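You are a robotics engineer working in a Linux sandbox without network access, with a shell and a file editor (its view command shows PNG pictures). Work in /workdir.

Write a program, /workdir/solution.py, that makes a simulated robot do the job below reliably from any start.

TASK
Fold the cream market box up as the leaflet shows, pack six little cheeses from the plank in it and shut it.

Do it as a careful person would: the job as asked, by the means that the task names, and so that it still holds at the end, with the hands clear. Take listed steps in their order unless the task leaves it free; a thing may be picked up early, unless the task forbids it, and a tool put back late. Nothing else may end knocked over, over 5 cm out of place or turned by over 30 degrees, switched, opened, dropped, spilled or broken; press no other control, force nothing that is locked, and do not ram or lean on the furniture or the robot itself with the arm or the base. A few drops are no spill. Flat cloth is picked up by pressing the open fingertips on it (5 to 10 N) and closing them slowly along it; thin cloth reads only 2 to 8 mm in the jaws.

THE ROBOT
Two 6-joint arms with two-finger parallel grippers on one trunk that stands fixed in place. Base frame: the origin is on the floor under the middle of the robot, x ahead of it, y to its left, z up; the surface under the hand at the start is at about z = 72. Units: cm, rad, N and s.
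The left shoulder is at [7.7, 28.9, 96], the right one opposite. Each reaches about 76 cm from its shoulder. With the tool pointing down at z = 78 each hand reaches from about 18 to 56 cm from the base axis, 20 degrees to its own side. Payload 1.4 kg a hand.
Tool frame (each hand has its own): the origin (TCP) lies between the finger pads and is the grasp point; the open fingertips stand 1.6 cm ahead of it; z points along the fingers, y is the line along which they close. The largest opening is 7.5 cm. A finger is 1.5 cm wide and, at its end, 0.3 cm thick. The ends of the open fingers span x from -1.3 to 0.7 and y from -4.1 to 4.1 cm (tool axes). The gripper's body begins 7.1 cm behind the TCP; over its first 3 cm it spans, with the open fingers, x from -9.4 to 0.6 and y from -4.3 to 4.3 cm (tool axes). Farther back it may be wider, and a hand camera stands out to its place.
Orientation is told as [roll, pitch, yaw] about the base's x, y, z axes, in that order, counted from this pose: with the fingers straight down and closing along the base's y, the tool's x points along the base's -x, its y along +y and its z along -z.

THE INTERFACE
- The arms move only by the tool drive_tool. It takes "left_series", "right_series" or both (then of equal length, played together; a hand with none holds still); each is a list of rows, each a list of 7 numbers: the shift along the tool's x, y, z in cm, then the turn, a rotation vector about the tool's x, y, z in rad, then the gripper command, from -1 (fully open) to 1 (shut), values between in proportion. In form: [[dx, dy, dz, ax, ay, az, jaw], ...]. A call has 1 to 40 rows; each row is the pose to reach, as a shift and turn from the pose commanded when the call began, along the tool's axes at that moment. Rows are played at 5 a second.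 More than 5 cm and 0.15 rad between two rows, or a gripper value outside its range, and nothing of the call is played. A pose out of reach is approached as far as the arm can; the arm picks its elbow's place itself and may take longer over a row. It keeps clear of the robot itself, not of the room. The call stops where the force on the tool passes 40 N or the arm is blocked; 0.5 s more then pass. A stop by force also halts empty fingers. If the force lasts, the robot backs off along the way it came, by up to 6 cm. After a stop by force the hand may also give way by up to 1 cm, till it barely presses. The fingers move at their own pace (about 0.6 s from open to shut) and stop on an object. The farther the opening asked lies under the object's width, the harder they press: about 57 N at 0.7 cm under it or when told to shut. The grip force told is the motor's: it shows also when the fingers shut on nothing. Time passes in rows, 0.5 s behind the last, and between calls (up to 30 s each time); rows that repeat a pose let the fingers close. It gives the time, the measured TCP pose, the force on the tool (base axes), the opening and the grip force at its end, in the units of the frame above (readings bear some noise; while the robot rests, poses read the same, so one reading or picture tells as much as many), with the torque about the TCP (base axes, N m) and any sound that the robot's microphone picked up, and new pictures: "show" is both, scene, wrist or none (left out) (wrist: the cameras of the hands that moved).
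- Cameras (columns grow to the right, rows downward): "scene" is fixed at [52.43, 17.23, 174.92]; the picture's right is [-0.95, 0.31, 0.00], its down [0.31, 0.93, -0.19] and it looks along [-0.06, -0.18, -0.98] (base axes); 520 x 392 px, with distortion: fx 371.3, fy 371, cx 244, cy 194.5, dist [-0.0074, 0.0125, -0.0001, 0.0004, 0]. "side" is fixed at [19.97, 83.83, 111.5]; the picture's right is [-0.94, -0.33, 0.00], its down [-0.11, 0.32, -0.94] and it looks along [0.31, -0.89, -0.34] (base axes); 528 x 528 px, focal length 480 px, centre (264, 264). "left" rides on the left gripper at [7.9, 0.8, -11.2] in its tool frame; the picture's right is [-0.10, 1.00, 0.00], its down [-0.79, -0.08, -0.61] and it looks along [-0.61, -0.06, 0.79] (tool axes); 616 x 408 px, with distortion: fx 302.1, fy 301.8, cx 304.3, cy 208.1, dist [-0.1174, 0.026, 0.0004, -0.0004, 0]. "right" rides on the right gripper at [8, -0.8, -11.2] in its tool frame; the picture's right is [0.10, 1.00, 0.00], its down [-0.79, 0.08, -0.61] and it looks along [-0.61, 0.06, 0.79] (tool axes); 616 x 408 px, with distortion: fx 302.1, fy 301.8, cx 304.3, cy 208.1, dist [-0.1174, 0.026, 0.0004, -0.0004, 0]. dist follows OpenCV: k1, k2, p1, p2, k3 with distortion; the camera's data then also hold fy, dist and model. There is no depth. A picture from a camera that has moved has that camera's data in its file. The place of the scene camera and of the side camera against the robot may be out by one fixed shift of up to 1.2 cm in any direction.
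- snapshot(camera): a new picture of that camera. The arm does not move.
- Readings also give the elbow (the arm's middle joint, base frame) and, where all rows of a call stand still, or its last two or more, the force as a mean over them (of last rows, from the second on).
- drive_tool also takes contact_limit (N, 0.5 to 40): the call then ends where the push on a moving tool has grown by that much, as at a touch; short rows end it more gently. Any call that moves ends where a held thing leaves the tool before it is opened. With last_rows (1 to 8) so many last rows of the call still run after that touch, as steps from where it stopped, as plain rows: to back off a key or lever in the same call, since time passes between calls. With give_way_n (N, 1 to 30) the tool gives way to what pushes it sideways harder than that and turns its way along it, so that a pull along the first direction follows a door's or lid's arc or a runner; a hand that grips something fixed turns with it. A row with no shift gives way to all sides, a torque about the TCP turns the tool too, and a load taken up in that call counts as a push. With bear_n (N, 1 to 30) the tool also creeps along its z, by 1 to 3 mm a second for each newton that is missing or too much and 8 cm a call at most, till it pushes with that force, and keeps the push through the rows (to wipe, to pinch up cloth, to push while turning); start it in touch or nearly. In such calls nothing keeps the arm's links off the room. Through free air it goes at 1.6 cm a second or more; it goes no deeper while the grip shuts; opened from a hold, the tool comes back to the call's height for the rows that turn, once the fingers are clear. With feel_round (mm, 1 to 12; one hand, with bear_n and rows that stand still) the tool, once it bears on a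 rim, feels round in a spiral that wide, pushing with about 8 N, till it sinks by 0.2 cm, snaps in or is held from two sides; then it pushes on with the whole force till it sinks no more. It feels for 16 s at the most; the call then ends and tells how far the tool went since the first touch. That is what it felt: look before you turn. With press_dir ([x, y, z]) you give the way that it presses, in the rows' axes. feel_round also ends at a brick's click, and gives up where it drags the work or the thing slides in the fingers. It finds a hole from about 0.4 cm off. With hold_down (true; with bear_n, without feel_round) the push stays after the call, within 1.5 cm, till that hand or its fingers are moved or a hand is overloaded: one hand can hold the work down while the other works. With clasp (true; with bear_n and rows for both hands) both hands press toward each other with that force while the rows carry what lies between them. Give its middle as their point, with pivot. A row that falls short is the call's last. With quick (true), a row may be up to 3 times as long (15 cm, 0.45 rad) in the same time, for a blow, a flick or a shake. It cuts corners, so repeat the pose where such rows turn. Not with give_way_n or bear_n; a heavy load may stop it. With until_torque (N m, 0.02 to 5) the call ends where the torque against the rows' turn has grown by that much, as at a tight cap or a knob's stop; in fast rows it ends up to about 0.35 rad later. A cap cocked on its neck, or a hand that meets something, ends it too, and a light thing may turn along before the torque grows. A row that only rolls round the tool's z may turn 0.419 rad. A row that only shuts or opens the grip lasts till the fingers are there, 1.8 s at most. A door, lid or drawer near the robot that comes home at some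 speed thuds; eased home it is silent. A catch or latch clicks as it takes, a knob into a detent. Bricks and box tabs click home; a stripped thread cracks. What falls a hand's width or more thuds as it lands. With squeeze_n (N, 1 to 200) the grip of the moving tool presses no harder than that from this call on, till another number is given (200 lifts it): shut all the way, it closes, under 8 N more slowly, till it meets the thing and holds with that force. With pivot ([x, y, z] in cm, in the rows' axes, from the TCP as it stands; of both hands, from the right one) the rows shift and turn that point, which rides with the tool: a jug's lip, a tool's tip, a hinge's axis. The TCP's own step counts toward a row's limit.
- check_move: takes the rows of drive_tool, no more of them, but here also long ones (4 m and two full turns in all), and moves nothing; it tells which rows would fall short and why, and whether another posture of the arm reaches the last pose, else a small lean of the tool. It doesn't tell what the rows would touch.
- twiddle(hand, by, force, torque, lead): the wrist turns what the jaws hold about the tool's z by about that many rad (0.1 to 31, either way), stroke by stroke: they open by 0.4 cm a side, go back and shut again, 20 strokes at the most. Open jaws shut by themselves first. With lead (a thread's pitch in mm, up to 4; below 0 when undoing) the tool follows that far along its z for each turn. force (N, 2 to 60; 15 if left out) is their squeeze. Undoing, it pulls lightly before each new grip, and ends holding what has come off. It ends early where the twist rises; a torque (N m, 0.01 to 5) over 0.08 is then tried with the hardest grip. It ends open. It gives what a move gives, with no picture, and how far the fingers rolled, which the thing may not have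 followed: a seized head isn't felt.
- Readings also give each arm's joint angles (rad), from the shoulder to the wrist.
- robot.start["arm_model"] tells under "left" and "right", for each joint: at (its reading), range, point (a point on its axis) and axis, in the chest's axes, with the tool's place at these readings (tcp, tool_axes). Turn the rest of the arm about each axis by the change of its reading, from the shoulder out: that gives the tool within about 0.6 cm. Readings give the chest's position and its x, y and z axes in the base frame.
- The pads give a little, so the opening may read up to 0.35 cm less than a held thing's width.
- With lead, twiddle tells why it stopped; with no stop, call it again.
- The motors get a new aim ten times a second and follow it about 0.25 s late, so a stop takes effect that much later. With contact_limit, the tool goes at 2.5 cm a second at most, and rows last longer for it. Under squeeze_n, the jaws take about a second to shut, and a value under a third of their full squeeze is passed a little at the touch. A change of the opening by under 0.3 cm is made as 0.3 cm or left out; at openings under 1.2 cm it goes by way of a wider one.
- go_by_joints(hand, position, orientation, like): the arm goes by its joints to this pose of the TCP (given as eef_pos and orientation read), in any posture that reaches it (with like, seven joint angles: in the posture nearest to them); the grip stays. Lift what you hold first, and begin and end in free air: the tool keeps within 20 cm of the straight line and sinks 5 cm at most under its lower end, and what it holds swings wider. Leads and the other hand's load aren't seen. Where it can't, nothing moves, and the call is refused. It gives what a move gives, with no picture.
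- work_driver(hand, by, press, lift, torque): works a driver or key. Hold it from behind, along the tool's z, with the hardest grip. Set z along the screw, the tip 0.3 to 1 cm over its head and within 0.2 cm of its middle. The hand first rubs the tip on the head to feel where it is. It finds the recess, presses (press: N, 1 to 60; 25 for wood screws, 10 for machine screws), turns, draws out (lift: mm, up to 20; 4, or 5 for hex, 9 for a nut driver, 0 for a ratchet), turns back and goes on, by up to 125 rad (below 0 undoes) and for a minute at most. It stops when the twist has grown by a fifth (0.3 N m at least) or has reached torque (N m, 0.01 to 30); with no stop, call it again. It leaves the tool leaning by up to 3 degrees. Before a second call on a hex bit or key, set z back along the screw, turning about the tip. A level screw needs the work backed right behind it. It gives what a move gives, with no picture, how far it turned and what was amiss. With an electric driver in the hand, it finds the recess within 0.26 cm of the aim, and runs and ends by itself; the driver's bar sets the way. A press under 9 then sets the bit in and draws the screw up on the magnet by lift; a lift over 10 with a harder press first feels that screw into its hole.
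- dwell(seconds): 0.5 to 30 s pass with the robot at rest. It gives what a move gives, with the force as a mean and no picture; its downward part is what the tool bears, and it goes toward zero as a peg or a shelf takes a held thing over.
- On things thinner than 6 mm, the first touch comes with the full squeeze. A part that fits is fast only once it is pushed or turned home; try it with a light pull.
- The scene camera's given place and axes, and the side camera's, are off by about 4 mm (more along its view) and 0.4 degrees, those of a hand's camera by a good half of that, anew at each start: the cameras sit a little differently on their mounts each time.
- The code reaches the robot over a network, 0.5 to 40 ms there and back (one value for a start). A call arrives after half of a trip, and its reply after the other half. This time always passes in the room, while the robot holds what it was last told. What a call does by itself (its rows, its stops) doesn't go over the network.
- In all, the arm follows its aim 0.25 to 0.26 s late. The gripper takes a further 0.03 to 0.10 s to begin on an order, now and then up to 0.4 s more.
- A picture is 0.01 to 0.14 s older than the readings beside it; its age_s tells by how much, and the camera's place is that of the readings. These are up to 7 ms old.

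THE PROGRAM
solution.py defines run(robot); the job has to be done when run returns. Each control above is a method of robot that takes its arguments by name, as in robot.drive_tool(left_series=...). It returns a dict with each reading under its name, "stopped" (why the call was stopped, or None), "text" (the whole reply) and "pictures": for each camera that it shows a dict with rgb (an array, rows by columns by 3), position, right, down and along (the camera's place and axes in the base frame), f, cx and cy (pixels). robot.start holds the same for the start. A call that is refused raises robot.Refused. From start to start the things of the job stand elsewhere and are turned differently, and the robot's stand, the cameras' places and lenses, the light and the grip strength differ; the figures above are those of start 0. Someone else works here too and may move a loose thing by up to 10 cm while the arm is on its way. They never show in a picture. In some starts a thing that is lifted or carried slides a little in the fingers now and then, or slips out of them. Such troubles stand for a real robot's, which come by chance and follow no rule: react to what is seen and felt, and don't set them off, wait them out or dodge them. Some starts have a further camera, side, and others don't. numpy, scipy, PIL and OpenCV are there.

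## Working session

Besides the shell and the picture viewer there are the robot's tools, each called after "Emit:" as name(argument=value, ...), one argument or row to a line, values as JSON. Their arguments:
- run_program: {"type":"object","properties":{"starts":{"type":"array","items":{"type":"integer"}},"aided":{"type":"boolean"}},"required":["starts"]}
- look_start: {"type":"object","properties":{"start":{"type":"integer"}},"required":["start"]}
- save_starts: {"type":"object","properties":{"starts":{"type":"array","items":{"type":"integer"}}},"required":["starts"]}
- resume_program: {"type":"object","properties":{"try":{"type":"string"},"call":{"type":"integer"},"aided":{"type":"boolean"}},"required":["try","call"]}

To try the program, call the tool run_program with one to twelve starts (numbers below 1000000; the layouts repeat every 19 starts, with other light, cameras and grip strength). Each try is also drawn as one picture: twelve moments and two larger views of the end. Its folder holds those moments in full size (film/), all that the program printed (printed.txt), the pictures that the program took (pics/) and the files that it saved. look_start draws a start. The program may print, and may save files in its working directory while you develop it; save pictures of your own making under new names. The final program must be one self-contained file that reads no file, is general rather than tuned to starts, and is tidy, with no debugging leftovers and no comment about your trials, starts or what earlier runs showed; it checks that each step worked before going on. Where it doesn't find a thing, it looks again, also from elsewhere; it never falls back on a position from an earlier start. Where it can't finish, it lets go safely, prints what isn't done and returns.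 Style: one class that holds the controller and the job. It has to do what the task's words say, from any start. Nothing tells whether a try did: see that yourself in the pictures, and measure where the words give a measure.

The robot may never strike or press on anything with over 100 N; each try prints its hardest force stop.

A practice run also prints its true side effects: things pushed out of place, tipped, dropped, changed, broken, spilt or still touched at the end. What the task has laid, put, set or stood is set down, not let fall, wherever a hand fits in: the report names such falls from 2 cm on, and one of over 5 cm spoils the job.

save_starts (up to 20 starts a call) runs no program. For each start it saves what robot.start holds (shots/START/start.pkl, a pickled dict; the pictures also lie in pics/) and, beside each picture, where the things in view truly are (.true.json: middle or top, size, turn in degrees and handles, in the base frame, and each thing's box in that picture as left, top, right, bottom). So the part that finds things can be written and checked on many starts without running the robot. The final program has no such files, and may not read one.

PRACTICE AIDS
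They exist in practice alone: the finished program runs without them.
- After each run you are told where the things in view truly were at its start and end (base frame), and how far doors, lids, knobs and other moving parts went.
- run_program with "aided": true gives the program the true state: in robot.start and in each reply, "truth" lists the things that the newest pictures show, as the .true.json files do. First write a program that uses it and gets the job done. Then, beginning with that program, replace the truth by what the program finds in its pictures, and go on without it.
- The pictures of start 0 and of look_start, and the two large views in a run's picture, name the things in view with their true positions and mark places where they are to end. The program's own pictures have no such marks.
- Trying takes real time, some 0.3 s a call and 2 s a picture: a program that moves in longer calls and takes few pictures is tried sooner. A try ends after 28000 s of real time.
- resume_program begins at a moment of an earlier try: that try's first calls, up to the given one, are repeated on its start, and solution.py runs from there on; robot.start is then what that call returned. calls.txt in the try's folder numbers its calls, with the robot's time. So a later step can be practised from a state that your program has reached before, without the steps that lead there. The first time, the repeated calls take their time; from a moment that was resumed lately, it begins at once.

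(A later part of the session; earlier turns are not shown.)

```bash
cd /workdir && sed -n 301,540p p_job.py; cat dev.py
```

```text
        self.pitch(7.15, 76, 0.25)
        self.expect({"back wall": 29, "lid": 2}, 4)
        self.look()
        self.require("back wall", 18, 90)

    # ------------------------------------------------------------------- lid

    def bring(self, pose):
        """The right hand slides the box to a pose by its front wall."""
        self.hold("right", front_grip(2.2))
        if self.grips["left"]:
            self.release("left")
            self.park("left")
        self.carry("right", *pose, self.folded("right", 89, -0.4))

    def fold_lid_part(self, grip, first, final, pose, onward):
        """The left hand folds a wing or the flap far over for a while, and slides the box onward by it."""
        name = grip.panel

        def way(angle, wall, width=None, back=0.0):
            return self.on_panel(grip, {name: angle, "back wall": wall, "lid": 0}, width, back)

        def start(back, height=0.0):
            turned = way(max(first, self.angles[name]), self.angles["back wall"] + self.angles["lid"], 5.5)
            return raised(turned._replace(point=self.on_panel(grip, back=back).point), height)

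        if not self.near(pose):
            self.bring(pose)
            self.release("right")
            self.park("right")
        self.approach(left=partial(start, 4.5, 6))
        first = max(first, self.angles[name])
        self.move([start(4.5), start(0)], step=1.5)
        self.pinch("left", grip, start(0))
        self.move([way(*angles) for angles in np.linspace((first, self.angles["back wall"]), (50, 0), 5)], step=1)
        self.move([raised(way(angle, 0), -0.5) for angle in sweep(50, final)], step=1)
        self.check_grip("left")
        self.wait(12)
        self.move([raised(way(angle, 0), -0.2) for angle in sweep(final, 92)], step=1)
        self.expect({name: 0.58 * final, "back wall": 26, "lid": 2}, 5)
        for stage in onward:
            self.carry("left", *stage, way(92, 0))
        self.move([way(92, wall) for wall in sweep(0, 24, 6)], step=1)
        self.grips["left"] = None
        self.move([way(92, 24, 5.5)] * 3 + [way(92, 24, 5.5, 5)], step=1.5)
        self.doubt(0.8, 3)
        self.look()
        self.require(name, 0.5 * final, 110)

    def near(self, pose):
        return np.linalg.norm(self.origin[:2] - pose[:2]) < 4 and abs(self.yaw - pose[2]) < 10

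    # --------------------------------------------------------------- cheeses

    def pack(self):
        self.park("left")
        for _ in range(14):
            self.move(right=[self.fixed((34, -32, 90), DOWN, OPEN)])
            loose = self.loose_cheeses(self.look()[0])
            if not loose or len(self.slots) == 0:
                break
            if self.take_cheese(min(loose, key=lambda foot: np.linalg.norm(foot - self.origin)), loose):
                self.put_cheese(*self.slots[0])
        if self.slots:
            raise Failed(f"{len(self.slots)} cheeses are not in the box")

    def take_cheese(self, foot, loose):
        bearing = np.degrees(np.arctan2(foot[1] + 30, foot[0] - 6))

        def room(azimuth):
            tips = foot + np.outer((-4.1, 4.1), rz(azimuth)[:, 1])
            return min([4.0] + [np.linalg.norm(tips - other, axis=1).min() for other in loose if other is not foot])

        azimuth = max(bearing + np.array([35, 20, 50, 5, 65, -15]), key=room)

        def way(height, width=None):
            return self.fixed(foot + (0, 0, height), lean(azimuth, 26, azimuth), width)._replace(tip=(-0.3, 0, 1.6))

        self.move(right=[way(7, OPEN)])
        foot, score = self.refine_cheese([self.view("scene"), self.view("right")], foot, 1.6, (0, TABLE - PLANK))
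        if score < 0.25:
            return False
        self.move(right=[way(3.5), way(0.3)], step=1.5)
        self.move(right=[way(0.3, 0)], squeeze_n=5)
        if not 4.4 < self.reply["right_grip_width"] < 5.5:
            self.move(right=[way(0.3, OPEN)] * 3 + [way(7)], step=1.5)
            return False
        self.move(right=[way(3), way(5.5)], step=1.5)
        return True

    def put_cheese(self, row, column):
        turn = ry(10 if row < 0 else 0) @ lean(90, 26, 90)

        def way(u, v, z, width=None):
            return Way((u, v * column, z), turn, width, (-0.3, 0, 1.6))

        wall, final, low = (-3.0, -2.5, 1.3) if row < 0 else (3.7, 3.3, 0.9)
        self.move(right=[way(wall, 6.2, 6.8)])
        self.look("right")
        self.move(right=[way(wall, 6.2, 6), way(wall, 6.2, low + 1.6)], step=1.2)
        self.move(right=[way(final, 5.7, low)], step=0.6)
        if self.reply["right_grip_width"] > 4.4:
            self.slots.remove((row, column))
        self.move(right=[way(final, 5.7, low, 5.7)] * 3 + [way(wall, 5.7, 4.5), way(wall, 5.7, 9)], step=1)

    # -------------------------------------------------------------- shutting

    def shut(self):
        """The left hand lifts and lowers the lid, as the right one backs the box and tucks the flap in."""
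        def under(slope, wall, v=9.2, tilt=68, drop=0.0):
            return Way(on_lid(slope, wall, 11, v) - (0, 0, drop), rx(-tilt) @ DOWN, 0, (0.7, -1.5, -1.8))

        def push(slope, wall, reach, v=0.0, tilt=45, down=0.0, drag=0.0):
            return Way(on_lid(slope, wall, reach, v), rx(-tilt) @ DOWN, 0, (0.4, 0, 1.6), (-drag, 0, -down))

        def stop(u, z, pitch=30, v=0.0, force=0.0):
            return Way((u, v, z), rx(35) @ ry(-pitch) @ rz(90) @ DOWN, 0, (0, -0.3, 1.6), (force, 0, 0))

        def tuck(fold, force, gap=0.0):
            u, _, z = on_lid(154, 90, 13.25, 0) + ry(-154 - fold) @ (4.15, 0, 0)
            return stop(u - gap, z - 1.0, 22, force=force)

        self.hold("right", front_grip(3.2))
        self.carry("right", 40, 10, 30)
        self.approach(left=partial(under, 27, 26, 16, drop=-4))
        self.move([under(27, 26, 15, drop=1.2), under(27, 26, drop=1.2)], step=1.5)
        self.move([under(40, 38), under(55, 50), under(72, 64, 8.5, 75)], step=1.2)
        self.expect({"back wall": 64, "lid": 8}, 5)
        self.release("right", 3, 4)
        self.look()
        self.move(right=[stop(-9, 8), stop(-9, 3), stop(-7.3, 3)], step=1.5)
        self.move([push(85, 72, 10.5, 2, 72), push(100, 82, 10, 0, 65, 0, 1.5), push(115, 88, 9, 0, 55, 0.5, 2)], step=1)
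        self.expect({"back wall": 85, "lid": 30}, 6)
        self.doubt(1, 4)
        self.look()
        self.move([push(130, 90, 8, 0, 50, 1.5, 2), push(148, 90, 7, 0, 45, 1.5, 1)], step=1)
        self.move(right=[stop(-8.3, 3.5), stop(-8.8, 7)], step=1)
        self.expect({"back wall": 89, "lid": 58}, 4)
        self.doubt(0.7, 3)
        self.look()
        self.move([push(155, 90, 7.5, 0, 48, 1.5, 1)], step=0.6)
        self.move(right=[tuck(75, 0, 0.7), tuck(75, 0.3), tuck(88, 1), tuck(100, 1.5), tuck(107, 1.8)], step=0.6)
        self.move([push(163, 90, 7.5, 0, 48, 5, 1)], step=0.6)
        self.move([push(170, 90, 7.5, 0, 48, 8, 1)], step=0.6)
        self.move(right=[stop(-8.5, 6.3), stop(-9, 9, v=-12)], step=1)
        self.move([push(180, 90, 8, 0, 45, 7, 1)], step=0.6)
        self.wait(12)
        self.move([push(180, 90, 8), push(165, 90, 8), push(140, 90, 10)], step=0.6)
        self.expect({"back wall": 88, "lid": 92, "lid flap": 88}, 4)
        self.doubt(0.5, 2)
        self.survey()
        self.require("lid", 84, 100)

    # ------------------------------------------------------------------- job

    def calibrate(self):
        """Finds the blank, and learns the arms' errors by looking at it from many sides."""
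        self.park(*HANDS)
        view = self.view("scene")
        self.search(view, 18)
        self.update([view])
        if self.share() < 0.7:
            raise Failed("the blank is not seen")
        for hand in HANDS:
            views = []
            for point, *turn in VIEWS[hand]:
                self.travel(**{hand: self.fixed(point, lean(*turn))})
                views.append(self.look(hand)[1])
            self.sight_fingertips(views)
            self.park(hand)

    def survey(self):
        """Looks at the box with both hands clear of it."""
        self.travel(**{hand: self.fixed(point, lean(*turn), OPEN) for hand, (point, *turn) in LOOKOUTS.items()})
        self.look(*HANDS)

    def let_go(self):
        """Opens both hands and takes them up and away."""
        for hand in HANDS:
            way, self.grips[hand] = self.here(hand), None
            way = way._replace(width=min(OPEN, self.reply[hand + "_grip_width"] + 2.5))
            back = shifted(way, -6 * way.turn[:, 2])
            for ways in ([way] * 3 + [back], [raised(back, max(0, 17 - back.point[2]))]):
                with suppress(Failed):
                    if way.point[2] < 17:
                        self.act(hand, ways, step=1.5)

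    def steps(self):
        wings = [Grip("right lid wing", (19.5, -11.6), 65, 1), Grip("left lid wing", (19.5, 11.6), -62, -1)]
        flap = Grip("lid flap", (27.7, -5.0), -142, -1)
        return {
            "find the blank": self.calibrate,
            "lift the blank": self.lift_blank,
            "raise the left side": partial(self.raise_side, "left", (42, 19, 3)),
            "raise the right side": partial(self.raise_side, "right", (38, 12, 23)),
            "fold the left back ear": partial(self.fold_ear, "left", 1, 0, (41, 14, 18)),
            "fold the left front ear": partial(self.fold_ear, "left", -1, 25, (46, 14, 22)),
            "fold the right front ear": partial(self.fold_ear, "right", -1, 15, (44, 14, -8)),
            "fold the right back ear": partial(self.fold_ear, "right", 1, 0, (39, 13, -8)),
            "raise the front wall": self.raise_front,
            "roll the front wall in": self.roll_front,
            "raise the back wall": self.raise_back,
            "fold the right wing": partial(self.fold_lid_part, wings[0], 25, 154, (37, 24.5, -20), [(37, 17, 0)]),
            "fold the left wing": partial(self.fold_lid_part, wings[1], 25, 154, (37, 17, 0), [(42, 11, 73)]),
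            "fold the flap": partial(self.fold_lid_part, flap, 12, 125, (42, 11, 73), [(37, 11, 40), (34.5, 9, 5)]),
            "pack the cheeses": self.pack,
            "shut the lid": self.shut}

    def attempt(self, title, step):
        """Does a step, and after a failure lets go, looks at what there is and does it again."""
        for again in range(4):
            try:
                if again:
                    self.survey()
                step()
                return True
            except Failed as failure:
                print(f"Failed to {title}: {failure}.")
                self.let_go()
                self.doubt(1.5, 5)
        return False

    def run(self):
        steps = self.steps()
        for index, (title, step) in enumerate(steps.items()):
            if not self.attempt(title, step):
                print("Not done:", ", ".join(list(steps)[index:]))
                return
        print("The box is folded, packed and shut.")


# ---------------------------------------------------------------- development only
import pickle, glob, copy, os, sys, time
np.set_printoptions(precision=2,suppress=True,linewidth=200)
LOG=open('log.txt','w')
def log(*a): print(*a,file=LOG,flush=True)
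def f1(v): return '('+' '.join('%.1f'%x for x in v).replace('-0.0','0').replace('0.0','0')+')' if max(map(abs,v))<9.9 else '('+' '.join('%.1f'%x for x in v)+')'
def short(k): return ''.join(x[0] for x in k.split()).upper()
class Halt(Exception): pass
def caller():
    f=sys._getframe(2)
    while f.f_code.co_name in('move','act','travel','look','update','swing','check_arrival'): f=f.f_back
    return '%s+%d'%(f.f_code.co_name,f.f_lineno-f.f_code.co_firstlineno)
class Dev(BoxPacker):
    def __init__(s,robot,resume=None,until=None,tries=4):
        s.n=0; s.states={}; s.true={}; s.shots=[]; s.tbox=None; s.seen={}; s.ch=[]; s.title=None; s.t0=time.time()
        if resume:
            s.robot=robot; key=robot.start['time_s']; found=[]
            for run,call in resume if isinstance(resume,list) else [resume]:
                for d in glob.glob('/workdir/runs/%s*/state.pkl'%run):
                    S=pickle.load(open(d,'rb'))
                    if call in S: found.append((abs(S[call]['reply']['time_s']-key),call,{k:v for k,v in S.items() if k<=call}))
            _,call,s.states=min(found,key=lambda x:x[0])
            s.__dict__.update(copy.deepcopy(s.states[call])); s.n=call; s.grips={h:g and Grip(*g) for h,g in s.grips.items()}
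            if 'mock' in robot.start: s.reply=robot.setpose(s.reply)
            elif 'left_eef_pos' in robot.start: s.reply=robot.start
        else: super().__init__(robot)
        s.mock='mock' in robot.start; s.until=until; s.tries=tries; s.t0=time.time(); s.note(robot.start)
    def save(s):
        d={k:v for k,v in s.__dict__.items() if k not in('robot','states','reply','shots','debug')}
        d['reply']={k:v for k,v in s.reply.items() if k not in('pictures','arm_model','truth')}
        d['grips']={h:g and tuple(g) for h,g in s.grips.items()}
        s.states[s.n]=copy.deepcopy(d)
    def finish(s):
        pickle.dump(s.states,open('state.pkl','wb')); pickle.dump(s.shots,open('shots.pkl','wb')); log('END real %.0f robot %.0f'%(time.time()-s.t0,s.reply['time_s']),time.strftime('%X'))
    def note(s,reply):
        t=reply.get('truth'); s.seen={}; s.ch=[]
        for x in (t['things'] if isinstance(t,dict) else t) if t else []:
            if x['name']=='cream market box': s.tbox=x
            if x['name']=='little cheese': s.ch.append(x)
            if 'now' in x: s.seen[x['name'][17:]]=x['now']
        s.true.update(s.seen)
    def call(s,control,**a):
        s.n+=1; super().call(control,**a); s.note(s.reply)
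    def status(s,all=True):
        if not s.tbox or s.mock: return ''
        t=' B%s%+.0f'%(f1(s.to_box(s.tbox['centre'])[:2]),s.tbox['yaw']+90-s.yaw)+('/%d'%s.tbox['tilt'] if s.tbox['tilt']>1 else '')
        if all:
            old=getattr(s,'told',{}); new={k:v for k,v in s.seen.items() if abs(v-old.get(k,0))>2.5}; s.told={**old,**new}
            return t+' '+' '.join('%s=%.0f'%(short(k),v) for k,v in new.items())
        return t+' '+' '.join('%s=%.0f%+.0f'%(short(k),v,s.angles[k]-v) for k,v in s.seen.items() if abs(s.angles[k]-v)>3.5)
    def wait(s,t):
        super().wait(t); s.save()
    def move(s,left=None,right=None,**k):
        try: super().move(left,right,**k)
        finally:
            t=''
            for h,w in zip(HANDS,(left,right)):
                if not w: continue
                p=s.where(h,w[-1].tip); t+=' %s%s d%s F(%d %d %d)'%(h[0],f1(p),f1(p-w[-1].point),*np.round(rz(-s.yaw)@s.reply[h+'_force']))
                g=s.reply[h+'_grip_width']
                if abs(g-s.widths[h])>.12: t+=' w%.2f'%g
            extra=[l for l in s.reply['text'].split('\n') if not l.startswith(('time','left_','right_','chest','truth','stop')) and 'joints allow' not in l and 'picture' not in l]
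            log('%d %s'%(s.n,caller())+t+s.status(),'!!'+s.reply['stopped'] if s.reply['stopped'] else '',*['!!'+e for e in extra if e]); s.save()
    def view(s,name):
        s.n+=1
        if s.mock: s.robot.snapshot(camera=name); return SimpleNamespace(name=name)
        r=s.robot.snapshot(camera=name); seen=s.seen; s.note(r); s.seen={**seen,**s.seen}
        v=s.prepare(name,r['pictures'][name]); v.n=s.n; s.save(); return v
    def shot(s,kind,views,**k):
        s.shots.append(dict(kind=kind,n=s.n,views=[(v.name,v.n) for v in views],belief=s.belief(),reply={k:v for k,v in s.reply.items() if k not in('pictures','text')},seen=dict(s.seen),true=dict(s.true),box=s.tbox,cheeses=s.ch,eyes=s.eyes,**k))
    def update(s,views):
        if s.mock: s.support[0]=99; s.save(); return
        s.shot('look',views); t=time.time(); o=np.r_[s.origin[:2],s.yaw]
        super().update(views)
        log('%d   look %s %.2f/%d moved%s'%(s.n,caller(),s.share(),s.support.sum(),f1(np.r_[s.origin[:2],s.yaw]-o))+s.status(False),*['%s?%.1f'%(short(k),s.share(k)) for k in PANELS if s.share(k)<.5],'slow %.0f'%(time.time()-t) if time.time()-t>2 else ''); s.save()
    def search(s,view,reach):
        if not s.mock: return super().search(view,reach)
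        s.origin=np.array([*s.tbox['centre'][:2],TABLE]); s.yaw=s.tbox['yaw']+90
        if os.environ.get('POSE'): x,y,s.yaw=eval(os.environ['POSE']); s.origin[:2]=x,y
    def sight_fingertips(s,views):
        if s.mock: return
        s.shot('tips',views); super().sight_fingertips(views); h=views[0].name; log('  calibrated',h,f1(np.degrees(s.offsets[h])),s.mounts[h][:3],np.degrees(s.mounts[h][3:]))
    def loose_cheeses(s,view):
        if s.mock: return [np.array([x,y,73.]) for x in(34,44,55) for y in(-8,-19.5)][6-len(s.slots):]
        s.shot('loose',[view]); r=super().loose_cheeses(view); log('  loose',len(r),'true',*[f1(s.to_box(x['centre']))+('T%d'%x['tilt'] if x['tilt']>3 else '') for x in s.ch]); return r
    def refine_cheese(s,views,foot,*a):
        if s.mock: return foot,1
        s.shot('cheese',views,foot=foot); f,q=super().refine_cheese(views,foot,*a)
        log('  cheese %.2f'%q,f1(f),'shift',f1(f-foot),*['true'+f1(x['centre']-f-(0,0,1.2)) for x in s.ch if np.linalg.norm(x['centre']-f)<4]); return f,q
    def attempt(s,title,step):
        if s.until=='done': raise Halt
        s.title=title; log('==',title,'t=%.0f'%s.reply['time_s']); s.save()
        def tried(n=[0]):
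            if n[0]>=s.tries: raise Halt
            n[0]+=1
            try: step()
            except Failed as e: log('FAILED',title,e); raise
        ok=super().attempt(title,tried)
        if title==s.until: s.until='done'
        return ok
    def go(s,first):
        steps=s.steps(); names=list(steps)
        for title in names[names.index(first):]:
            if not s.attempt(title,steps[title]): log('GAVE UP'); return
```

Emit:
run_program(
  starts=[1,2,3,6,8,9,10,11,13,16,17,18],
  aided=true,
)

```text
start 1: the program ran to its end; ended at 695 s after 338 calls; force stops 0; side effects: crottin was dropped, not set down; little cheese was let fall 4 cm into its place; little cheese was let fall 3 cm into its place; little cheese was let fall 5 cm into its place; picture: runs/065_start1/film.png
truly, at the start (base frame, cm): cream market box middle [44.5, 17.4, 72.1], turned -87.0 degrees; little cheese middle [45.8, -9.4, 74.2], turned -160.0 degrees; cream market box inside top [44.7, 17.4, 72.3], turned -87.0 degrees; little cheese middle [37.6, -9.6, 74.2], turned -57.0 degrees; little cheese middle [46.0, -17.8, 74.2], turned 121.0 degrees; little cheese middle [37.8, -18.0, 74.2], turned -3.0 degrees; little cheese middle [54.0, -9.1, 74.2], turned -54.0 degrees; little cheese middle [54.2, -17.5, 74.2], turned 68.0 degrees; cream market box front wall middle [34.9, 16.9, 72.1], turned to -0.0 degrees (shut 90.0, open 0.0); cream market box wall top middle [32.1, 16.8, 72.1], turned to 0.0 degrees (shut 90.0, open 0.0); cream market box inner wall middle [29.4, 16.7, 72.1], turned to 0.0 degrees (shut 90.0, open 0.0); cream market box right front ear middle [35.4, 4.8, 72.1], turned to -0.0 degrees (shut 90.0, open 0.0); cream market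 box right side middle [45.1, 5.3, 72.1], turned to 0.0 degrees (shut 90.0, open 0.0); cream market box left front ear middle [34.2, 29.0, 72.1], turned to -0.0 degrees (shut 90.0, open 0.0); cream market box left side middle [43.9, 29.5, 72.1], turned to -0.0 degrees (shut 90.0, open 0.0); cream market box back wall middle [54.1, 17.9, 72.1], turned to -0.0 degrees (shut 90.0, open 0.0)
truly, at the end (base frame, cm): cream market box middle [33.3, 31.8, 72.1], turned -96.0 degrees; little cheese middle [36.0, 30.9, 73.5], turned -42.0 degrees; cream market box inside top [33.4, 31.7, 72.3], turned -96.0 degrees; little cheese middle [36.1, 36.6, 73.5], turned -137.0 degrees; little cheese middle [36.5, 23.3, 74.9], turned -5.0 degrees; little cheese middle [29.4, 31.0, 73.5], turned 23.0 degrees; little cheese middle [30.8, 18.9, 73.2], turned 164.0 degrees; little cheese middle [37.1, 18.5, 73.2], turned 92.0 degrees; cream market box wall top middle [26.5, 32.5, 77.1], turned to 81.6 degrees (shut 90.0, open 0.0); cream market box left side middle [34.3, 41.4, 74.6], turned to 89.0 degrees (shut 90.0, open 0.0); cream market box left front ear middle [27.2, 39.2, 74.7], turned to 89.6 degrees (shut 90.0, open 0.0); cream market box left back ear middle [41.2, 37.9, 74.6], turned to 83.0 degrees (shut 90.0, open 0.0); cream market box inner wall middle [26.8, 32.5, 74.7], turned to 97.5 degrees (shut 90.0, open 0.0); cream market box front wall middle [26.1, 32.6, 74.6], turned to 89.5 degrees (shut 90.0, open 0.0); cream market box left lid wing middle [51.0, 39.0, 79.2], turned to 91.4 degrees (shut 90.0, open 0.0); cream market box back wall middle [42.6, 30.7, 73.3], turned to 27.8 degrees (shut 90.0, open 0.0)
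truly, parts that move: cream market box front wall turns from 90 (shut) to 0 (open) degrees: -0 at the start, -0 to 90.6 on the way, 89.5 at the end; cream market box wall top turns from 90 (shut) to 0 (open) degrees: 0 at the start, 0 to 96.9 on the way, 81.6 at the end; cream market box inner wall turns from 90 (shut) to 0 (open) degrees: 0 at the start, 0 to 111.1 on the way, 97.5 at the end; cream market box right front ear turns from 90 (shut) to 0 (open) degrees: -0 at the start, -7.8 to 138.9 on the way, 89.6 at the end; cream market box right side turns from 90 (shut) to 0 (open) degrees: 0 at the start, 0 to 139.9 on the way, 89.4 at the end; cream market box left front ear turns from 90 (shut) to 0 (open) degrees: -0 at the start, -9.6 to 138.9 on the way, 89.6 at the end; cream market box left side turns from 90 (shut) to 0 (open) degrees: -0 at the start, -0 to 140.8 on the way, 89 at the end; cream market box back wall turns from 90 (shut) to 0 (open) degrees: -0 at the start, -0 to 69.8 on the way, 27.8 at the end
Failed to pack the cheeses: the right hand can't get there.
Failed to pack the cheeses: the right hand can't get there.
Failed to pack the cheeses: 2 cheeses are not in the box.

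start 2: the program ran to its end; ended at 860 s after 379 calls; force stops 0; side effects: none; picture: runs/065_start2/film.png
truly, at the start (base frame, cm): cream market box middle [41.8, 14.7, 72.1], turned -87.0 degrees; little cheese middle [38.7, -9.1, 74.2], turned -60.0 degrees; cream market box inside top [42.0, 14.7, 72.3], turned -87.0 degrees; little cheese middle [46.7, -17.6, 74.2], turned 118.0 degrees; little cheese middle [38.5, -17.5, 74.2], turned -6.0 degrees; little cheese middle [46.9, -9.2, 74.2], turned -163.0 degrees; little cheese middle [55.1, -9.4, 74.2], turned -57.0 degrees; little cheese middle [54.9, -17.8, 74.2], turned 65.0 degrees; cream market box front wall middle [32.2, 14.2, 72.1], turned to -0.0 degrees (shut 90.0, open 0.0); cream market box wall top middle [29.4, 14.0, 72.1], turned to 0.0 degrees (shut 90.0, open 0.0); cream market box inner wall middle [26.7, 13.9, 72.1], turned to 0.0 degrees (shut 90.0, open 0.0); cream market box right front ear middle [32.8, 2.1, 72.1], turned to -0.0 degrees (shut 90.0, open 0.0); cream market box right side middle [42.5, 2.6, 72.1], turned to 0.0 degrees (shut 90.0, open 0.0); cream market box left front ear middle [31.4, 26.3, 72.1], turned to -0.0 degrees (shut 90.0, open 0.0); cream market box left side middle [41.2, 26.8, 72.1], turned to -0.0 degrees (shut 90.0, open 0.0); cream market box back wall middle [51.5, 15.2, 72.1], turned to -0.0 degrees (shut 90.0, open 0.0)
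truly, at the end (base frame, cm): cream market box middle [36.7, 25.7, 72.1], turned -82.0 degrees; little cheese middle [39.8, 23.9, 73.5], turned -29.0 degrees; cream market box inside top [36.8, 25.7, 72.3], turned -82.0 degrees; little cheese middle [41.8, 13.1, 73.2], turned -125.0 degrees; little cheese middle [44.1, 1.4, 73.2], turned -16.0 degrees; little cheese middle [36.7, 5.8, 73.2], turned 37.0 degrees; little cheese middle [35.8, 11.5, 73.2], turned 165.0 degrees; little cheese middle [38.1, 0.2, 73.2], turned 114.0 degrees; cream market box left side middle [35.2, 35.3, 74.6], turned to 88.7 degrees (shut 90.0, open 0.0); cream market box left back ear middle [42.7, 33.6, 74.7], turned to 82.6 degrees (shut 90.0, open 0.0); cream market box left front ear middle [28.9, 31.4, 74.7], turned to 89.6 degrees (shut 90.0, open 0.0); cream market box wall top middle [29.9, 24.6, 77.1], turned to 79.3 degrees (shut 90.0, open 0.0); cream market box left lid wing middle [52.0, 37.2, 79.3], turned to 90.5 degrees (shut 90.0, open 0.0); cream market box inner wall middle [30.3, 24.7, 74.8], turned to 99.8 degrees (shut 90.0, open 0.0); cream market box front wall middle [29.6, 24.6, 74.6], turned to 89.5 degrees (shut 90.0, open 0.0); cream market box back wall middle [45.9, 27.0, 73.3], turned to 27.7 degrees (shut 90.0, open 0.0)
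truly, parts that move: cream market box front wall turns from 90 (shut) to 0 (open) degrees: -0 at the start, -0 to 90.7 on the way, 89.5 at the end; cream market box wall top turns from 90 (shut) to 0 (open) degrees: 0 at the start, 0 to 97.1 on the way, 79.3 at the end; cream market box inner wall turns from 90 (shut) to 0 (open) degrees: 0 at the start, 0 to 111.1 on the way, 99.8 at the end; cream market box right front ear turns from 90 (shut) to 0 (open) degrees: -0 at the start, -9.4 to 138 on the way, 89.6 at the end; cream market box right side turns from 90 (shut) to 0 (open) degrees: 0 at the start, 0 to 140.7 on the way, 89 at the end; cream market box left front ear turns from 90 (shut) to 0 (open) degrees: -0 at the start, -10 to 139.5 on the way, 89.6 at the end; cream market box left side turns from 90 (shut) to 0 (open) degrees: -0 at the start, -0 to 141 on the way, 88.7 at the end; cream market box back wall turns from 90 (shut) to 0 (open) degrees: -0 at the start, -0 to 64.8 on the way, 27.7 at the end
Failed to shut the lid: the box is not seen.
Failed to shut the lid: the box is not seen.
Failed to shut the lid: the box is not seen.

start 3: the program ran to its end; ended at 824 s after 471 calls; force stops 0; side effects: none; picture: runs/065_start3/film.png
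truly, at the start (base frame, cm): cream market box middle [44.2, 13.5, 72.1], turned -86.0 degrees; little cheese middle [45.0, -9.3, 74.2], turned -162.0 degrees; cream market box inside top [44.4, 13.5, 72.3], turned -86.0 degrees; little cheese middle [53.2, -17.7, 74.2], turned 66.0 degrees; little cheese middle [36.8, -17.7, 74.2], turned -5.0 degrees; little cheese middle [45.0, -17.7, 74.2], turned 120.0 degrees; little cheese middle [53.2, -9.3, 74.2], turned -56.0 degrees; little cheese middle [36.8, -9.3, 74.2], turned -59.0 degrees; plank middle [45.0, -13.5, 72.5], turned -90.0 degrees; cream market box wall top middle [31.8, 12.7, 72.1], turned to 0.0 degrees (shut 90.0, open 0.0); cream market box inner wall middle [29.1, 12.5, 72.1], turned to 0.0 degrees (shut 90.0, open 0.0); cream market box front wall middle [34.6, 12.9, 72.1], turned to -0.0 degrees (shut 90.0, open 0.0); cream market box right front ear middle [35.3, 0.8, 72.1], turned to -0.0 degrees (shut 90.0, open 0.0); cream market box left front ear middle [33.7, 24.9, 72.1], turned to -0.0 degrees (shut 90.0, open 0.0); cream market box right side middle [45.0, 1.4, 72.1], turned to 0.0 degrees (shut 90.0, open 0.0); cream market box left side middle [43.4, 25.6, 72.1], turned to -0.0 degrees (shut 90.0, open 0.0)
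truly, at the end (base frame, cm): cream market box middle [36.7, 8.3, 72.1], turned -84.0 degrees; little cheese middle [45.0, -9.3, 74.2], turned -162.0 degrees; cream market box inside top [36.9, 8.3, 72.3], turned -84.0 degrees; little cheese middle [53.2, -17.7, 74.2], turned 66.0 degrees; little cheese middle [36.8, -17.7, 74.2], turned -5.0 degrees; little cheese middle [45.0, -17.7, 74.2], turned 120.0 degrees; little cheese middle [53.2, -9.3, 74.2], turned -56.0 degrees; little cheese middle [36.8, -9.3, 74.2], turned -59.0 degrees; cream market box right side middle [37.7, -1.4, 74.6], turned to 88.7 degrees (shut 90.0, open 0.0); cream market box right front ear middle [30.6, 0.8, 74.7], turned to 89.6 degrees (shut 90.0, open 0.0); plank middle [45.0, -13.5, 72.5], turned -90.0 degrees; cream market box left side middle [35.7, 17.9, 74.6], turned to 88.8 degrees (shut 90.0, open 0.0); cream market box wall top middle [29.9, 7.5, 77.1], turned to 79.4 degrees (shut 90.0, open 0.0); cream market box left lid wing middle [52.3, 19.1, 79.5], turned to 91.1 degrees (shut 90.0, open 0.0); cream market box left back ear middle [43.1, 15.9, 74.7], turned to 83.1 degrees (shut 90.0, open 0.0); cream market box left front ear middle [29.2, 14.3, 74.7], turned to 89.6 degrees (shut 90.0, open 0.0)
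truly, parts that move: cream market box wall top turns from 90 (shut) to 0 (open) degrees: 0 at the start, 0 to 96.6 on the way, 79.4 at the end; cream market box inner wall turns from 90 (shut) to 0 (open) degrees: 0 at the start, 0 to 111.1 on the way, 99.6 at the end; cream market box front wall turns from 90 (shut) to 0 (open) degrees: -0 at the start, -0 to 90.6 on the way, 89.5 at the end; cream market box right front ear turns from 90 (shut) to 0 (open) degrees: -0 at the start, -9.6 to 137.5 on the way, 89.6 at the end; cream market box left front ear turns from 90 (shut) to 0 (open) degrees: -0 at the start, -9.7 to 137.4 on the way, 89.6 at the end; cream market box right side turns from 90 (shut) to 0 (open) degrees: 0 at the start, 0 to 140.8 on the way, 88.7 at the end; cream market box left side turns from 90 (shut) to 0 (open) degrees: -0 at the start, -0 to 140.8 on the way, 88.8 at the end; cream market box left back ear turns from 90 (shut) to 0 (open) degrees: 0 at the start, -9.9 to 141.3 on the way, 83.1 at the end
Failed to pack the cheeses: 6 cheeses are not in the box.
Failed to pack the cheeses: 6 cheeses are not in the box.
Failed to pack the cheeses: 6 cheeses are not in the box.

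start 6: the program ran to its end; ended at 722 s after 363 calls; force stops 0; side effects: none; picture: runs/065_start6/film.png
truly, at the start (base frame, cm): cream market box middle [46.2, 13.8, 72.1], turned -83.0 degrees; little cheese middle [46.6, -9.3, 74.2], turned -166.0 degrees; cream market box inside top [46.3, 13.8, 72.3], turned -83.0 degrees; little cheese middle [54.1, -18.3, 74.2], turned 62.0 degrees; little cheese middle [46.0, -17.7, 74.2], turned 115.0 degrees; little cheese middle [54.8, -9.9, 74.2], turned -60.0 degrees; little cheese middle [38.4, -8.7, 74.2], turned -63.0 degrees; little cheese middle [37.8, -17.1, 74.2], turned -9.0 degrees; cream market box inner wall middle [31.1, 11.9, 72.1], turned to 0.0 degrees (shut 90.0, open 0.0); cream market box wall top middle [33.9, 12.2, 72.1], turned to 0.0 degrees (shut 90.0, open 0.0); cream market box front wall middle [36.6, 12.6, 72.1], turned to -0.0 degrees (shut 90.0, open 0.0); cream market box right front ear middle [38.0, 0.6, 72.1], turned to -0.0 degrees (shut 90.0, open 0.0); plank middle [46.3, -13.5, 72.5], turned -94.0 degrees; cream market box left front ear middle [35.0, 24.6, 72.1], turned to -0.0 degrees (shut 90.0, open 0.0); cream market box right side middle [47.7, 1.8, 72.1], turned to 0.0 degrees (shut 90.0, open 0.0); cream market box left side middle [44.6, 25.8, 72.1], turned to -0.0 degrees (shut 90.0, open 0.0)
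truly, at the end (base frame, cm): cream market box middle [40.9, 7.5, 72.1], turned -67.0 degrees; little cheese middle [44.2, 8.6, 73.5], turned -20.0 degrees; cream market box inside top [41.1, 7.6, 72.3], turned -67.0 degrees; little cheese middle [41.9, 14.1, 73.5], turned -116.0 degrees; little cheese middle [46.2, 3.8, 73.5], turned 40.0 degrees; little cheese middle [38.4, 6.3, 73.5], turned -6.0 degrees; little cheese middle [36.1, 12.0, 73.5], turned 175.0 degrees; little cheese middle [40.9, 0.3, 73.5], turned 124.0 degrees; cream market box right front ear middle [37.3, -1.4, 74.6], turned to 89.6 degrees (shut 90.0, open 0.0); plank middle [46.3, -13.5, 72.5], turned -94.0 degrees; cream market box wall top middle [34.6, 4.8, 77.1], turned to 78.1 degrees (shut 90.0, open 0.0); cream market box right side middle [44.8, -1.3, 74.6], turned to 89.6 degrees (shut 90.0, open 0.0); cream market box right lid wing middle [45.0, -0.8, 75.1], turned to 88.2 degrees (shut 90.0, open 0.0); cream market box front wall middle [34.3, 4.7, 74.6], turned to 89.5 degrees (shut 90.0, open 0.0); cream market box inner wall middle [35.0, 5.0, 74.8], turned to 100.9 degrees (shut 90.0, open 0.0); cream market box lid flap middle [35.4, 5.1, 74.9], turned to 86.5 degrees (shut 90.0, open 0.0)
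truly, parts that move: cream market box inner wall turns from 90 (shut) to 0 (open) degrees: 0 at the start, 0 to 111.1 on the way, 100.9 at the end; cream market box wall top turns from 90 (shut) to 0 (open) degrees: 0 at the start, 0 to 96.9 on the way, 78.1 at the end; cream market box front wall turns from 90 (shut) to 0 (open) degrees: -0 at the start, -0 to 90.6 on the way, 89.5 at the end; cream market box right front ear turns from 90 (shut) to 0 (open) degrees: -0 at the start, -8 to 138.9 on the way, 89.6 at the end; cream market box left front ear turns from 90 (shut) to 0 (open) degrees: -0 at the start, -9.3 to 138.3 on the way, 89.6 at the end; cream market box right side turns from 90 (shut) to 0 (open) degrees: 0 at the start, 0 to 140 on the way, 89.6 at the end; cream market box left side turns from 90 (shut) to 0 (open) degrees: -0 at the start, -0 to 140.6 on the way, 89.5 at the end; cream market box left back ear turns from 90 (shut) to 0 (open) degrees: 0 at the start, -9.6 to 142 on the way, 83.3 at the end
The box is folded, packed and shut.

start 8: the program ran to its end; ended at 742 s after 369 calls; force stops 0; side effects: none; picture: runs/065_start8/film.png
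truly, at the start (base frame, cm): cream market box middle [43.4, 14.0, 72.1], turned -87.0 degrees; little cheese middle [45.0, -17.7, 74.2], turned 120.0 degrees; cream market box inside top [43.6, 14.0, 72.3], turned -87.0 degrees; little cheese middle [45.0, -9.3, 74.2], turned -162.0 degrees; little cheese middle [36.8, -9.3, 74.2], turned -59.0 degrees; little cheese middle [36.8, -17.7, 74.2], turned -5.0 degrees; little cheese middle [53.2, -17.7, 74.2], turned 66.0 degrees; little cheese middle [53.2, -9.3, 74.2], turned -56.0 degrees; cream market box front wall middle [33.8, 13.5, 72.1], turned to -0.0 degrees (shut 90.0, open 0.0); cream market box wall top middle [31.0, 13.3, 72.1], turned to 0.0 degrees (shut 90.0, open 0.0); cream market box inner wall middle [28.3, 13.2, 72.1], turned to 0.0 degrees (shut 90.0, open 0.0); cream market box left front ear middle [33.0, 25.5, 72.1], turned to -0.0 degrees (shut 90.0, open 0.0); cream market box right front ear middle [34.4, 1.4, 72.1], turned to -0.0 degrees (shut 90.0, open 0.0); cream market box left side middle [42.7, 26.1, 72.1], turned to -0.0 degrees (shut 90.0, open 0.0); cream market box right side middle [44.1, 1.9, 72.1], turned to 0.0 degrees (shut 90.0, open 0.0); cream market box back wall middle [53.0, 14.6, 72.1], turned to -0.0 degrees (shut 90.0, open 0.0)
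truly, at the end (base frame, cm): cream market box middle [39.1, 6.5, 72.1], turned -68.0 degrees; little cheese middle [42.6, 7.5, 73.5], turned -17.0 degrees; cream market box inside top [39.2, 6.6, 72.3], turned -68.0 degrees; little cheese middle [40.2, 13.4, 73.5], turned -113.0 degrees; little cheese middle [44.3, 2.5, 73.5], turned -7.0 degrees; little cheese middle [36.3, 5.7, 73.5], turned 50.0 degrees; little cheese middle [34.7, 10.5, 73.5], turned 178.0 degrees; little cheese middle [38.7, 0.3, 73.5], turned 126.0 degrees; cream market box left lid wing middle [43.7, 18.3, 82.8], turned to 90.9 degrees (shut 90.0, open 0.0); cream market box right front ear middle [35.2, -2.3, 74.7], turned to 89.6 degrees (shut 90.0, open 0.0); cream market box wall top middle [32.7, 4.0, 77.1], turned to 79.6 degrees (shut 90.0, open 0.0); plank middle [45.0, -13.7, 72.5], turned -89.0 degrees; cream market box right side middle [42.7, -2.5, 74.6], turned to 88.8 degrees (shut 90.0, open 0.0); cream market box front wall middle [32.4, 3.9, 74.6], turned to 89.5 degrees (shut 90.0, open 0.0); cream market box inner wall middle [33.0, 4.1, 74.8], turned to 99.4 degrees (shut 90.0, open 0.0); cream market box left side middle [35.5, 15.5, 74.6], turned to 88.9 degrees (shut 90.0, open 0.0)
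truly, parts that move: cream market box front wall turns from 90 (shut) to 0 (open) degrees: -0 at the start, -0 to 90.6 on the way, 89.5 at the end; cream market box wall top turns from 90 (shut) to 0 (open) degrees: 0 at the start, 0 to 97.2 on the way, 79.6 at the end; cream market box inner wall turns from 90 (shut) to 0 (open) degrees: 0 at the start, 0 to 109.5 on the way, 99.4 at the end; cream market box left front ear turns from 90 (shut) to 0 (open) degrees: -0 at the start, -8.8 to 138 on the way, 89.7 at the end; cream market box right front ear turns from 90 (shut) to 0 (open) degrees: -0 at the start, -8.5 to 138.1 on the way, 89.6 at the end; cream market box left side turns from 90 (shut) to 0 (open) degrees: -0 at the start, -0 to 140.4 on the way, 88.9 at the end; cream market box right side turns from 90 (shut) to 0 (open) degrees: 0 at the start, 0 to 140.2 on the way, 88.8 at the end; cream market box back wall turns from 90 (shut) to 0 (open) degrees: -0 at the start, -0 to 90.5 on the way, 90.5 at the end
The box is folded, packed and shut.

start 9: the program ran to its end; ended at 521 s after 262 calls; force stops 0; side effects: none; picture: runs/065_start9/film.png
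truly, at the start (base frame, cm): cream market box middle [43.1, 13.3, 72.1], turned -83.0 degrees; little cheese middle [45.0, -9.3, 74.2], turned -162.0 degrees; cream market box inside top [43.3, 13.4, 72.3], turned -83.0 degrees; little cheese middle [45.0, -17.7, 74.2], turned 120.0 degrees; little cheese middle [53.2, -17.7, 74.2], turned 66.0 degrees; little cheese middle [36.8, -17.7, 74.2], turned -5.0 degrees; little cheese middle [36.8, -9.3, 74.2], turned -59.0 degrees; little cheese middle [53.2, -9.3, 74.2], turned -56.0 degrees; cream market box inner wall middle [28.1, 11.5, 72.1], turned to 0.0 degrees (shut 90.0, open 0.0); cream market box wall top middle [30.8, 11.8, 72.1], turned to 0.0 degrees (shut 90.0, open 0.0); cream market box front wall middle [33.6, 12.2, 72.1], turned to -0.0 degrees (shut 90.0, open 0.0); plank middle [45.0, -13.5, 72.5], turned -90.0 degrees; cream market box right front ear middle [34.9, 0.1, 72.1], turned to -0.0 degrees (shut 90.0, open 0.0); cream market box left front ear middle [32.0, 24.2, 72.1], turned to -0.0 degrees (shut 90.0, open 0.0); cream market box right side middle [44.6, 1.3, 72.1], turned to 0.0 degrees (shut 90.0, open 0.0); cream market box left side middle [41.6, 25.4, 72.1], turned to -0.0 degrees (shut 90.0, open 0.0)
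truly, at the end (base frame, cm): cream market box middle [39.4, 22.7, 72.1], turned -112.0 degrees; little cheese middle [45.0, -9.3, 74.2], turned -162.0 degrees; cream market box inside top [39.5, 22.7, 72.3], turned -112.0 degrees; little cheese middle [45.0, -17.7, 74.2], turned 120.0 degrees; little cheese middle [53.2, -17.7, 74.2], turned 66.0 degrees; little cheese middle [36.8, -17.7, 74.2], turned -5.0 degrees; little cheese middle [36.8, -9.3, 74.2], turned -59.0 degrees; little cheese middle [53.2, -9.3, 74.2], turned -56.0 degrees; cream market box left front ear middle [35.6, 31.5, 74.6], turned to 89.6 degrees (shut 90.0, open 0.0); cream market box wall top middle [33.0, 25.3, 77.1], turned to 79.7 degrees (shut 90.0, open 0.0); cream market box left side middle [43.0, 31.7, 74.6], turned to 90.3 degrees (shut 90.0, open 0.0); cream market box inner wall middle [33.4, 25.2, 74.8], turned to 99.4 degrees (shut 90.0, open 0.0); cream market box front wall middle [32.7, 25.4, 74.6], turned to 89.5 degrees (shut 90.0, open 0.0); cream market box left back ear middle [48.6, 26.4, 74.6], turned to 82.6 degrees (shut 90.0, open 0.0); cream market box right front ear middle [30.5, 19.0, 74.7], turned to 89.6 degrees (shut 90.0, open 0.0); plank middle [45.0, -13.5, 72.5], turned -90.0 degrees
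truly, parts that move: cream market box inner wall turns from 90 (shut) to 0 (open) degrees: 0 at the start, 0 to 111.7 on the way, 99.4 at the end; cream market box wall top turns from 90 (shut) to 0 (open) degrees: 0 at the start, 0 to 97.1 on the way, 79.7 at the end; cream market box front wall turns from 90 (shut) to 0 (open) degrees: -0 at the start, -0 to 90.7 on the way, 89.5 at the end; cream market box right front ear turns from 90 (shut) to 0 (open) degrees: -0 at the start, -10.1 to 136.6 on the way, 89.6 at the end; cream market box left front ear turns from 90 (shut) to 0 (open) degrees: -0 at the start, -8.2 to 138.6 on the way, 89.6 at the end; cream market box right side turns from 90 (shut) to 0 (open) degrees: 0 at the start, 0 to 141 on the way, 88.7 at the end; cream market box left side turns from 90 (shut) to 0 (open) degrees: -0 at the start, -0 to 140.1 on the way, 90.3 at the end; cream market box left back ear turns from 90 (shut) to 0 (open) degrees: 0 at the start, -8.5 to 139.9 on the way, 82.6 at the end
Failed to roll the front wall in: the right hand has no hold.
Failed to roll the front wall in: the left hand can't get there.
Failed to fold the right wing: the box is not seen.
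Failed to fold the right wing: the box keeps moving.
Failed to fold the right wing: the left hand can't get there.

start 10: the program ran to its end; ended at 774 s after 398 calls; force stops 0; side effects: none; picture: runs/065_start10/film.png
truly, at the start (base frame, cm): cream market box middle [43.0, 12.1, 72.1], turned -76.0 degrees; little cheese middle [42.7, -9.4, 74.2], turned -157.0 degrees; cream market box inside top [43.2, 12.2, 72.3], turned -76.0 degrees; little cheese middle [35.2, -18.4, 74.2], turned -1.0 degrees; little cheese middle [50.9, -8.8, 74.2], turned -52.0 degrees; little cheese middle [51.5, -17.2, 74.2], turned 70.0 degrees; little cheese middle [43.4, -17.8, 74.2], turned 124.0 degrees; little cheese middle [34.6, -10.0, 74.2], turned -55.0 degrees; cream market box wall top middle [31.0, 9.1, 72.1], turned to 0.0 degrees (shut 90.0, open 0.0); cream market box front wall middle [33.7, 9.8, 72.1], turned to -0.0 degrees (shut 90.0, open 0.0); cream market box inner wall middle [28.3, 8.5, 72.1], turned to 0.0 degrees (shut 90.0, open 0.0); plank middle [43.1, -13.6, 72.5], turned -86.0 degrees; cream market box right front ear middle [36.5, -2.0, 72.1], turned to -0.0 degrees (shut 90.0, open 0.0); cream market box left front ear middle [30.7, 21.5, 72.1], turned to -0.0 degrees (shut 90.0, open 0.0); cream market box right side middle [45.9, 0.4, 72.1], turned to 0.0 degrees (shut 90.0, open 0.0); cream market box left side middle [40.1, 23.9, 72.1], turned to -0.0 degrees (shut 90.0, open 0.0)
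truly, at the end (base frame, cm): cream market box middle [39.7, 9.2, 72.1], turned -64.0 degrees; little cheese middle [43.0, 10.3, 73.5], turned -11.0 degrees; cream market box inside top [39.9, 9.2, 72.3], turned -64.0 degrees; little cheese middle [40.8, 14.9, 73.5], turned -107.0 degrees; little cheese middle [45.5, 5.0, 73.5], turned -3.0 degrees; little cheese middle [37.6, 7.0, 73.5], turned 57.0 degrees; little cheese middle [35.0, 12.6, 73.5], turned -176.0 degrees; little cheese middle [39.9, 2.3, 73.5], turned 134.0 degrees; cream market box right front ear middle [36.5, 0.1, 74.6], turned to 89.6 degrees (shut 90.0, open 0.0); plank middle [43.1, -13.6, 72.5], turned -86.0 degrees; cream market box wall top middle [33.6, 6.2, 77.1], turned to 76.5 degrees (shut 90.0, open 0.0); cream market box right side middle [44.0, 0.5, 74.6], turned to 89.5 degrees (shut 90.0, open 0.0); cream market box right lid wing middle [44.1, 1.1, 75.1], turned to 91.9 degrees (shut 90.0, open 0.0); cream market box front wall middle [33.3, 6.0, 74.6], turned to 89.6 degrees (shut 90.0, open 0.0); cream market box inner wall middle [33.9, 6.3, 74.8], turned to 102.5 degrees (shut 90.0, open 0.0); cream market box lid flap middle [34.3, 6.5, 74.9], turned to 86.7 degrees (shut 90.0, open 0.0)
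truly, parts that move: cream market box wall top turns from 90 (shut) to 0 (open) degrees: 0 at the start, 0 to 97.4 on the way, 76.5 at the end; cream market box front wall turns from 90 (shut) to 0 (open) degrees: -0 at the start, -0.1 to 90.7 on the way, 89.6 at the end; cream market box inner wall turns from 90 (shut) to 0 (open) degrees: 0 at the start, 0 to 111.1 on the way, 102.5 at the end; cream market box right front ear turns from 90 (shut) to 0 (open) degrees: -0 at the start, -9.1 to 139.8 on the way, 89.6 at the end; cream market box left front ear turns from 90 (shut) to 0 (open) degrees: -0 at the start, -9 to 139.2 on the way, 89.6 at the end; cream market box right side turns from 90 (shut) to 0 (open) degrees: 0 at the start, 0 to 140.5 on the way, 89.5 at the end; cream market box left side turns from 90 (shut) to 0 (open) degrees: -0 at the start, -0 to 140.5 on the way, 89.5 at the end; cream market box left back ear turns from 90 (shut) to 0 (open) degrees: 0 at the start, -9.3 to 140.5 on the way, 82.7 at the end
The box is folded, packed and shut.

start 11: the program ran to its end; ended at 759 s after 370 calls; force stops 0; side effects: none; picture: runs/065_start11/film.png
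truly, at the start (base frame, cm): cream market box middle [44.1, 17.1, 72.1], turned -82.0 degrees; little cheese middle [36.8, -17.7, 74.2], turned -5.0 degrees; cream market box inside top [44.3, 17.2, 72.3], turned -82.0 degrees; little cheese middle [45.0, -17.7, 74.2], turned 120.0 degrees; little cheese middle [45.0, -9.3, 74.2], turned -162.0 degrees; little cheese middle [53.2, -9.3, 74.2], turned -56.0 degrees; little cheese middle [36.8, -9.3, 74.2], turned -59.0 degrees; little cheese middle [53.2, -17.7, 74.2], turned 66.0 degrees; cream market box right front ear middle [36.1, 3.8, 72.1], turned to -0.0 degrees (shut 90.0, open 0.0); cream market box wall top middle [31.8, 15.5, 72.1], turned to 0.0 degrees (shut 90.0, open 0.0); cream market box inner wall middle [29.1, 15.1, 72.1], turned to 0.0 degrees (shut 90.0, open 0.0); cream market box front wall middle [34.6, 15.8, 72.1], turned to -0.0 degrees (shut 90.0, open 0.0); cream market box right side middle [45.7, 5.1, 72.1], turned to 0.0 degrees (shut 90.0, open 0.0); plank middle [45.0, -13.5, 72.5], turned -90.0 degrees; cream market box left front ear middle [32.8, 27.8, 72.1], turned to -0.0 degrees (shut 90.0, open 0.0); cream market box right back ear middle [55.2, 6.4, 72.1], turned to 0.0 degrees (shut 90.0, open 0.0)
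truly, at the end (base frame, cm): cream market box middle [41.1, 7.0, 72.1], turned -68.0 degrees; little cheese middle [44.7, 7.6, 73.5], turned -21.0 degrees; cream market box inside top [41.2, 7.0, 72.3], turned -68.0 degrees; little cheese middle [42.9, 12.4, 73.5], turned -114.0 degrees; little cheese middle [46.6, 2.3, 73.5], turned -9.0 degrees; little cheese middle [38.5, 6.1, 73.5], turned 49.0 degrees; little cheese middle [36.6, 11.5, 73.5], turned 177.0 degrees; little cheese middle [40.9, -0.2, 73.5], turned 128.0 degrees; cream market box right front ear middle [37.2, -1.8, 74.6], turned to 89.6 degrees (shut 90.0, open 0.0); plank middle [45.0, -13.5, 72.5], turned -90.0 degrees; cream market box wall top middle [34.7, 4.4, 77.1], turned to 81.6 degrees (shut 90.0, open 0.0); cream market box right side middle [44.7, -2.0, 74.6], turned to 89.6 degrees (shut 90.0, open 0.0); cream market box right lid wing middle [44.9, -1.5, 75.1], turned to 87.9 degrees (shut 90.0, open 0.0); cream market box front wall middle [34.4, 4.3, 74.6], turned to 89.5 degrees (shut 90.0, open 0.0); cream market box inner wall middle [35.1, 4.6, 74.7], turned to 97.5 degrees (shut 90.0, open 0.0); cream market box lid flap middle [35.5, 4.8, 74.8], turned to 86.3 degrees (shut 90.0, open 0.0)
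truly, parts that move: cream market box right front ear turns from 90 (shut) to 0 (open) degrees: -0 at the start, -8.7 to 137.6 on the way, 89.6 at the end; cream market box wall top turns from 90 (shut) to 0 (open) degrees: 0 at the start, 0 to 96.7 on the way, 81.6 at the end; cream market box inner wall turns from 90 (shut) to 0 (open) degrees: 0 at the start, 0 to 110.7 on the way, 97.5 at the end; cream market box front wall turns from 90 (shut) to 0 (open) degrees: -0 at the start, -0 to 90.6 on the way, 89.5 at the end; cream market box right side turns from 90 (shut) to 0 (open) degrees: 0 at the start, 0 to 140.3 on the way, 89.6 at the end; cream market box left front ear turns from 90 (shut) to 0 (open) degrees: -0 at the start, -9.3 to 137.7 on the way, 89.6 at the end; cream market box right back ear turns from 90 (shut) to 0 (open) degrees: 0 at the start, -9 to 139.4 on the way, 82.3 at the end; cream market box left side turns from 90 (shut) to 0 (open) degrees: -0 at the start, -0 to 140.6 on the way, 89.6 at the end
The box is folded, packed and shut.

start 13: the program ran to its end; ended at 759 s after 377 calls; force stops 0; side effects: little cheese was let fall 3 cm into its place; picture: runs/065_start13/film.png
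truly, at the start (base frame, cm): cream market box middle [41.6, 14.1, 72.1], turned -77.0 degrees; little cheese middle [35.7, -17.6, 74.2], turned -6.0 degrees; cream market box inside top [41.8, 14.2, 72.3], turned -77.0 degrees; little cheese middle [43.9, -17.7, 74.2], turned 118.0 degrees; little cheese middle [44.1, -9.3, 74.2], turned -163.0 degrees; little cheese middle [52.3, -9.5, 74.2], turned -57.0 degrees; little cheese middle [35.9, -9.2, 74.2], turned -60.0 degrees; little cheese middle [52.1, -17.9, 74.2], turned 65.0 degrees; cream market box inner wall middle [26.9, 10.7, 72.1], turned to 0.0 degrees (shut 90.0, open 0.0); cream market box wall top middle [29.5, 11.3, 72.1], turned to 0.0 degrees (shut 90.0, open 0.0); cream market box front wall middle [32.3, 12.0, 72.1], turned to -0.0 degrees (shut 90.0, open 0.0); cream market box right front ear middle [34.9, 0.1, 72.1], turned to -0.0 degrees (shut 90.0, open 0.0); plank middle [44.0, -13.5, 72.5], turned -91.0 degrees; cream market box left front ear middle [29.4, 23.7, 72.1], turned to -0.0 degrees (shut 90.0, open 0.0); cream market box right side middle [44.4, 2.3, 72.1], turned to 0.0 degrees (shut 90.0, open 0.0); cream market box left side middle [38.9, 25.9, 72.1], turned to -0.0 degrees (shut 90.0, open 0.0)
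truly, at the end (base frame, cm): cream market box middle [39.3, 6.9, 72.1], turned -68.0 degrees; little cheese middle [42.7, 7.1, 73.5], turned -20.0 degrees; cream market box inside top [39.5, 7.0, 72.3], turned -68.0 degrees; little cheese middle [41.5, 12.4, 73.5], turned -113.0 degrees; little cheese middle [44.8, 3.3, 74.5], turned 39.0 degrees; little cheese middle [36.6, 4.7, 73.5], turned 47.0 degrees; little cheese middle [34.9, 10.3, 73.5], turned 163.0 degrees; little cheese middle [39.0, 0.1, 73.5], turned 126.0 degrees; cream market box right front ear middle [35.5, -1.9, 74.7], turned to 89.6 degrees (shut 90.0, open 0.0); cream market box left lid wing middle [42.4, 18.1, 82.4], turned to 90.2 degrees (shut 90.0, open 0.0); plank middle [44.0, -13.6, 72.5], turned -91.0 degrees; cream market box wall top middle [33.0, 4.3, 77.1], turned to 82.7 degrees (shut 90.0, open 0.0); cream market box right side middle [43.0, -2.1, 74.6], turned to 89.0 degrees (shut 90.0, open 0.0); cream market box front wall middle [32.7, 4.2, 74.6], turned to 89.5 degrees (shut 90.0, open 0.0); cream market box inner wall middle [33.3, 4.5, 74.7], turned to 96.4 degrees (shut 90.0, open 0.0); cream market box right lid wing middle [49.3, 1.1, 82.4], turned to 91.3 degrees (shut 90.0, open 0.0)
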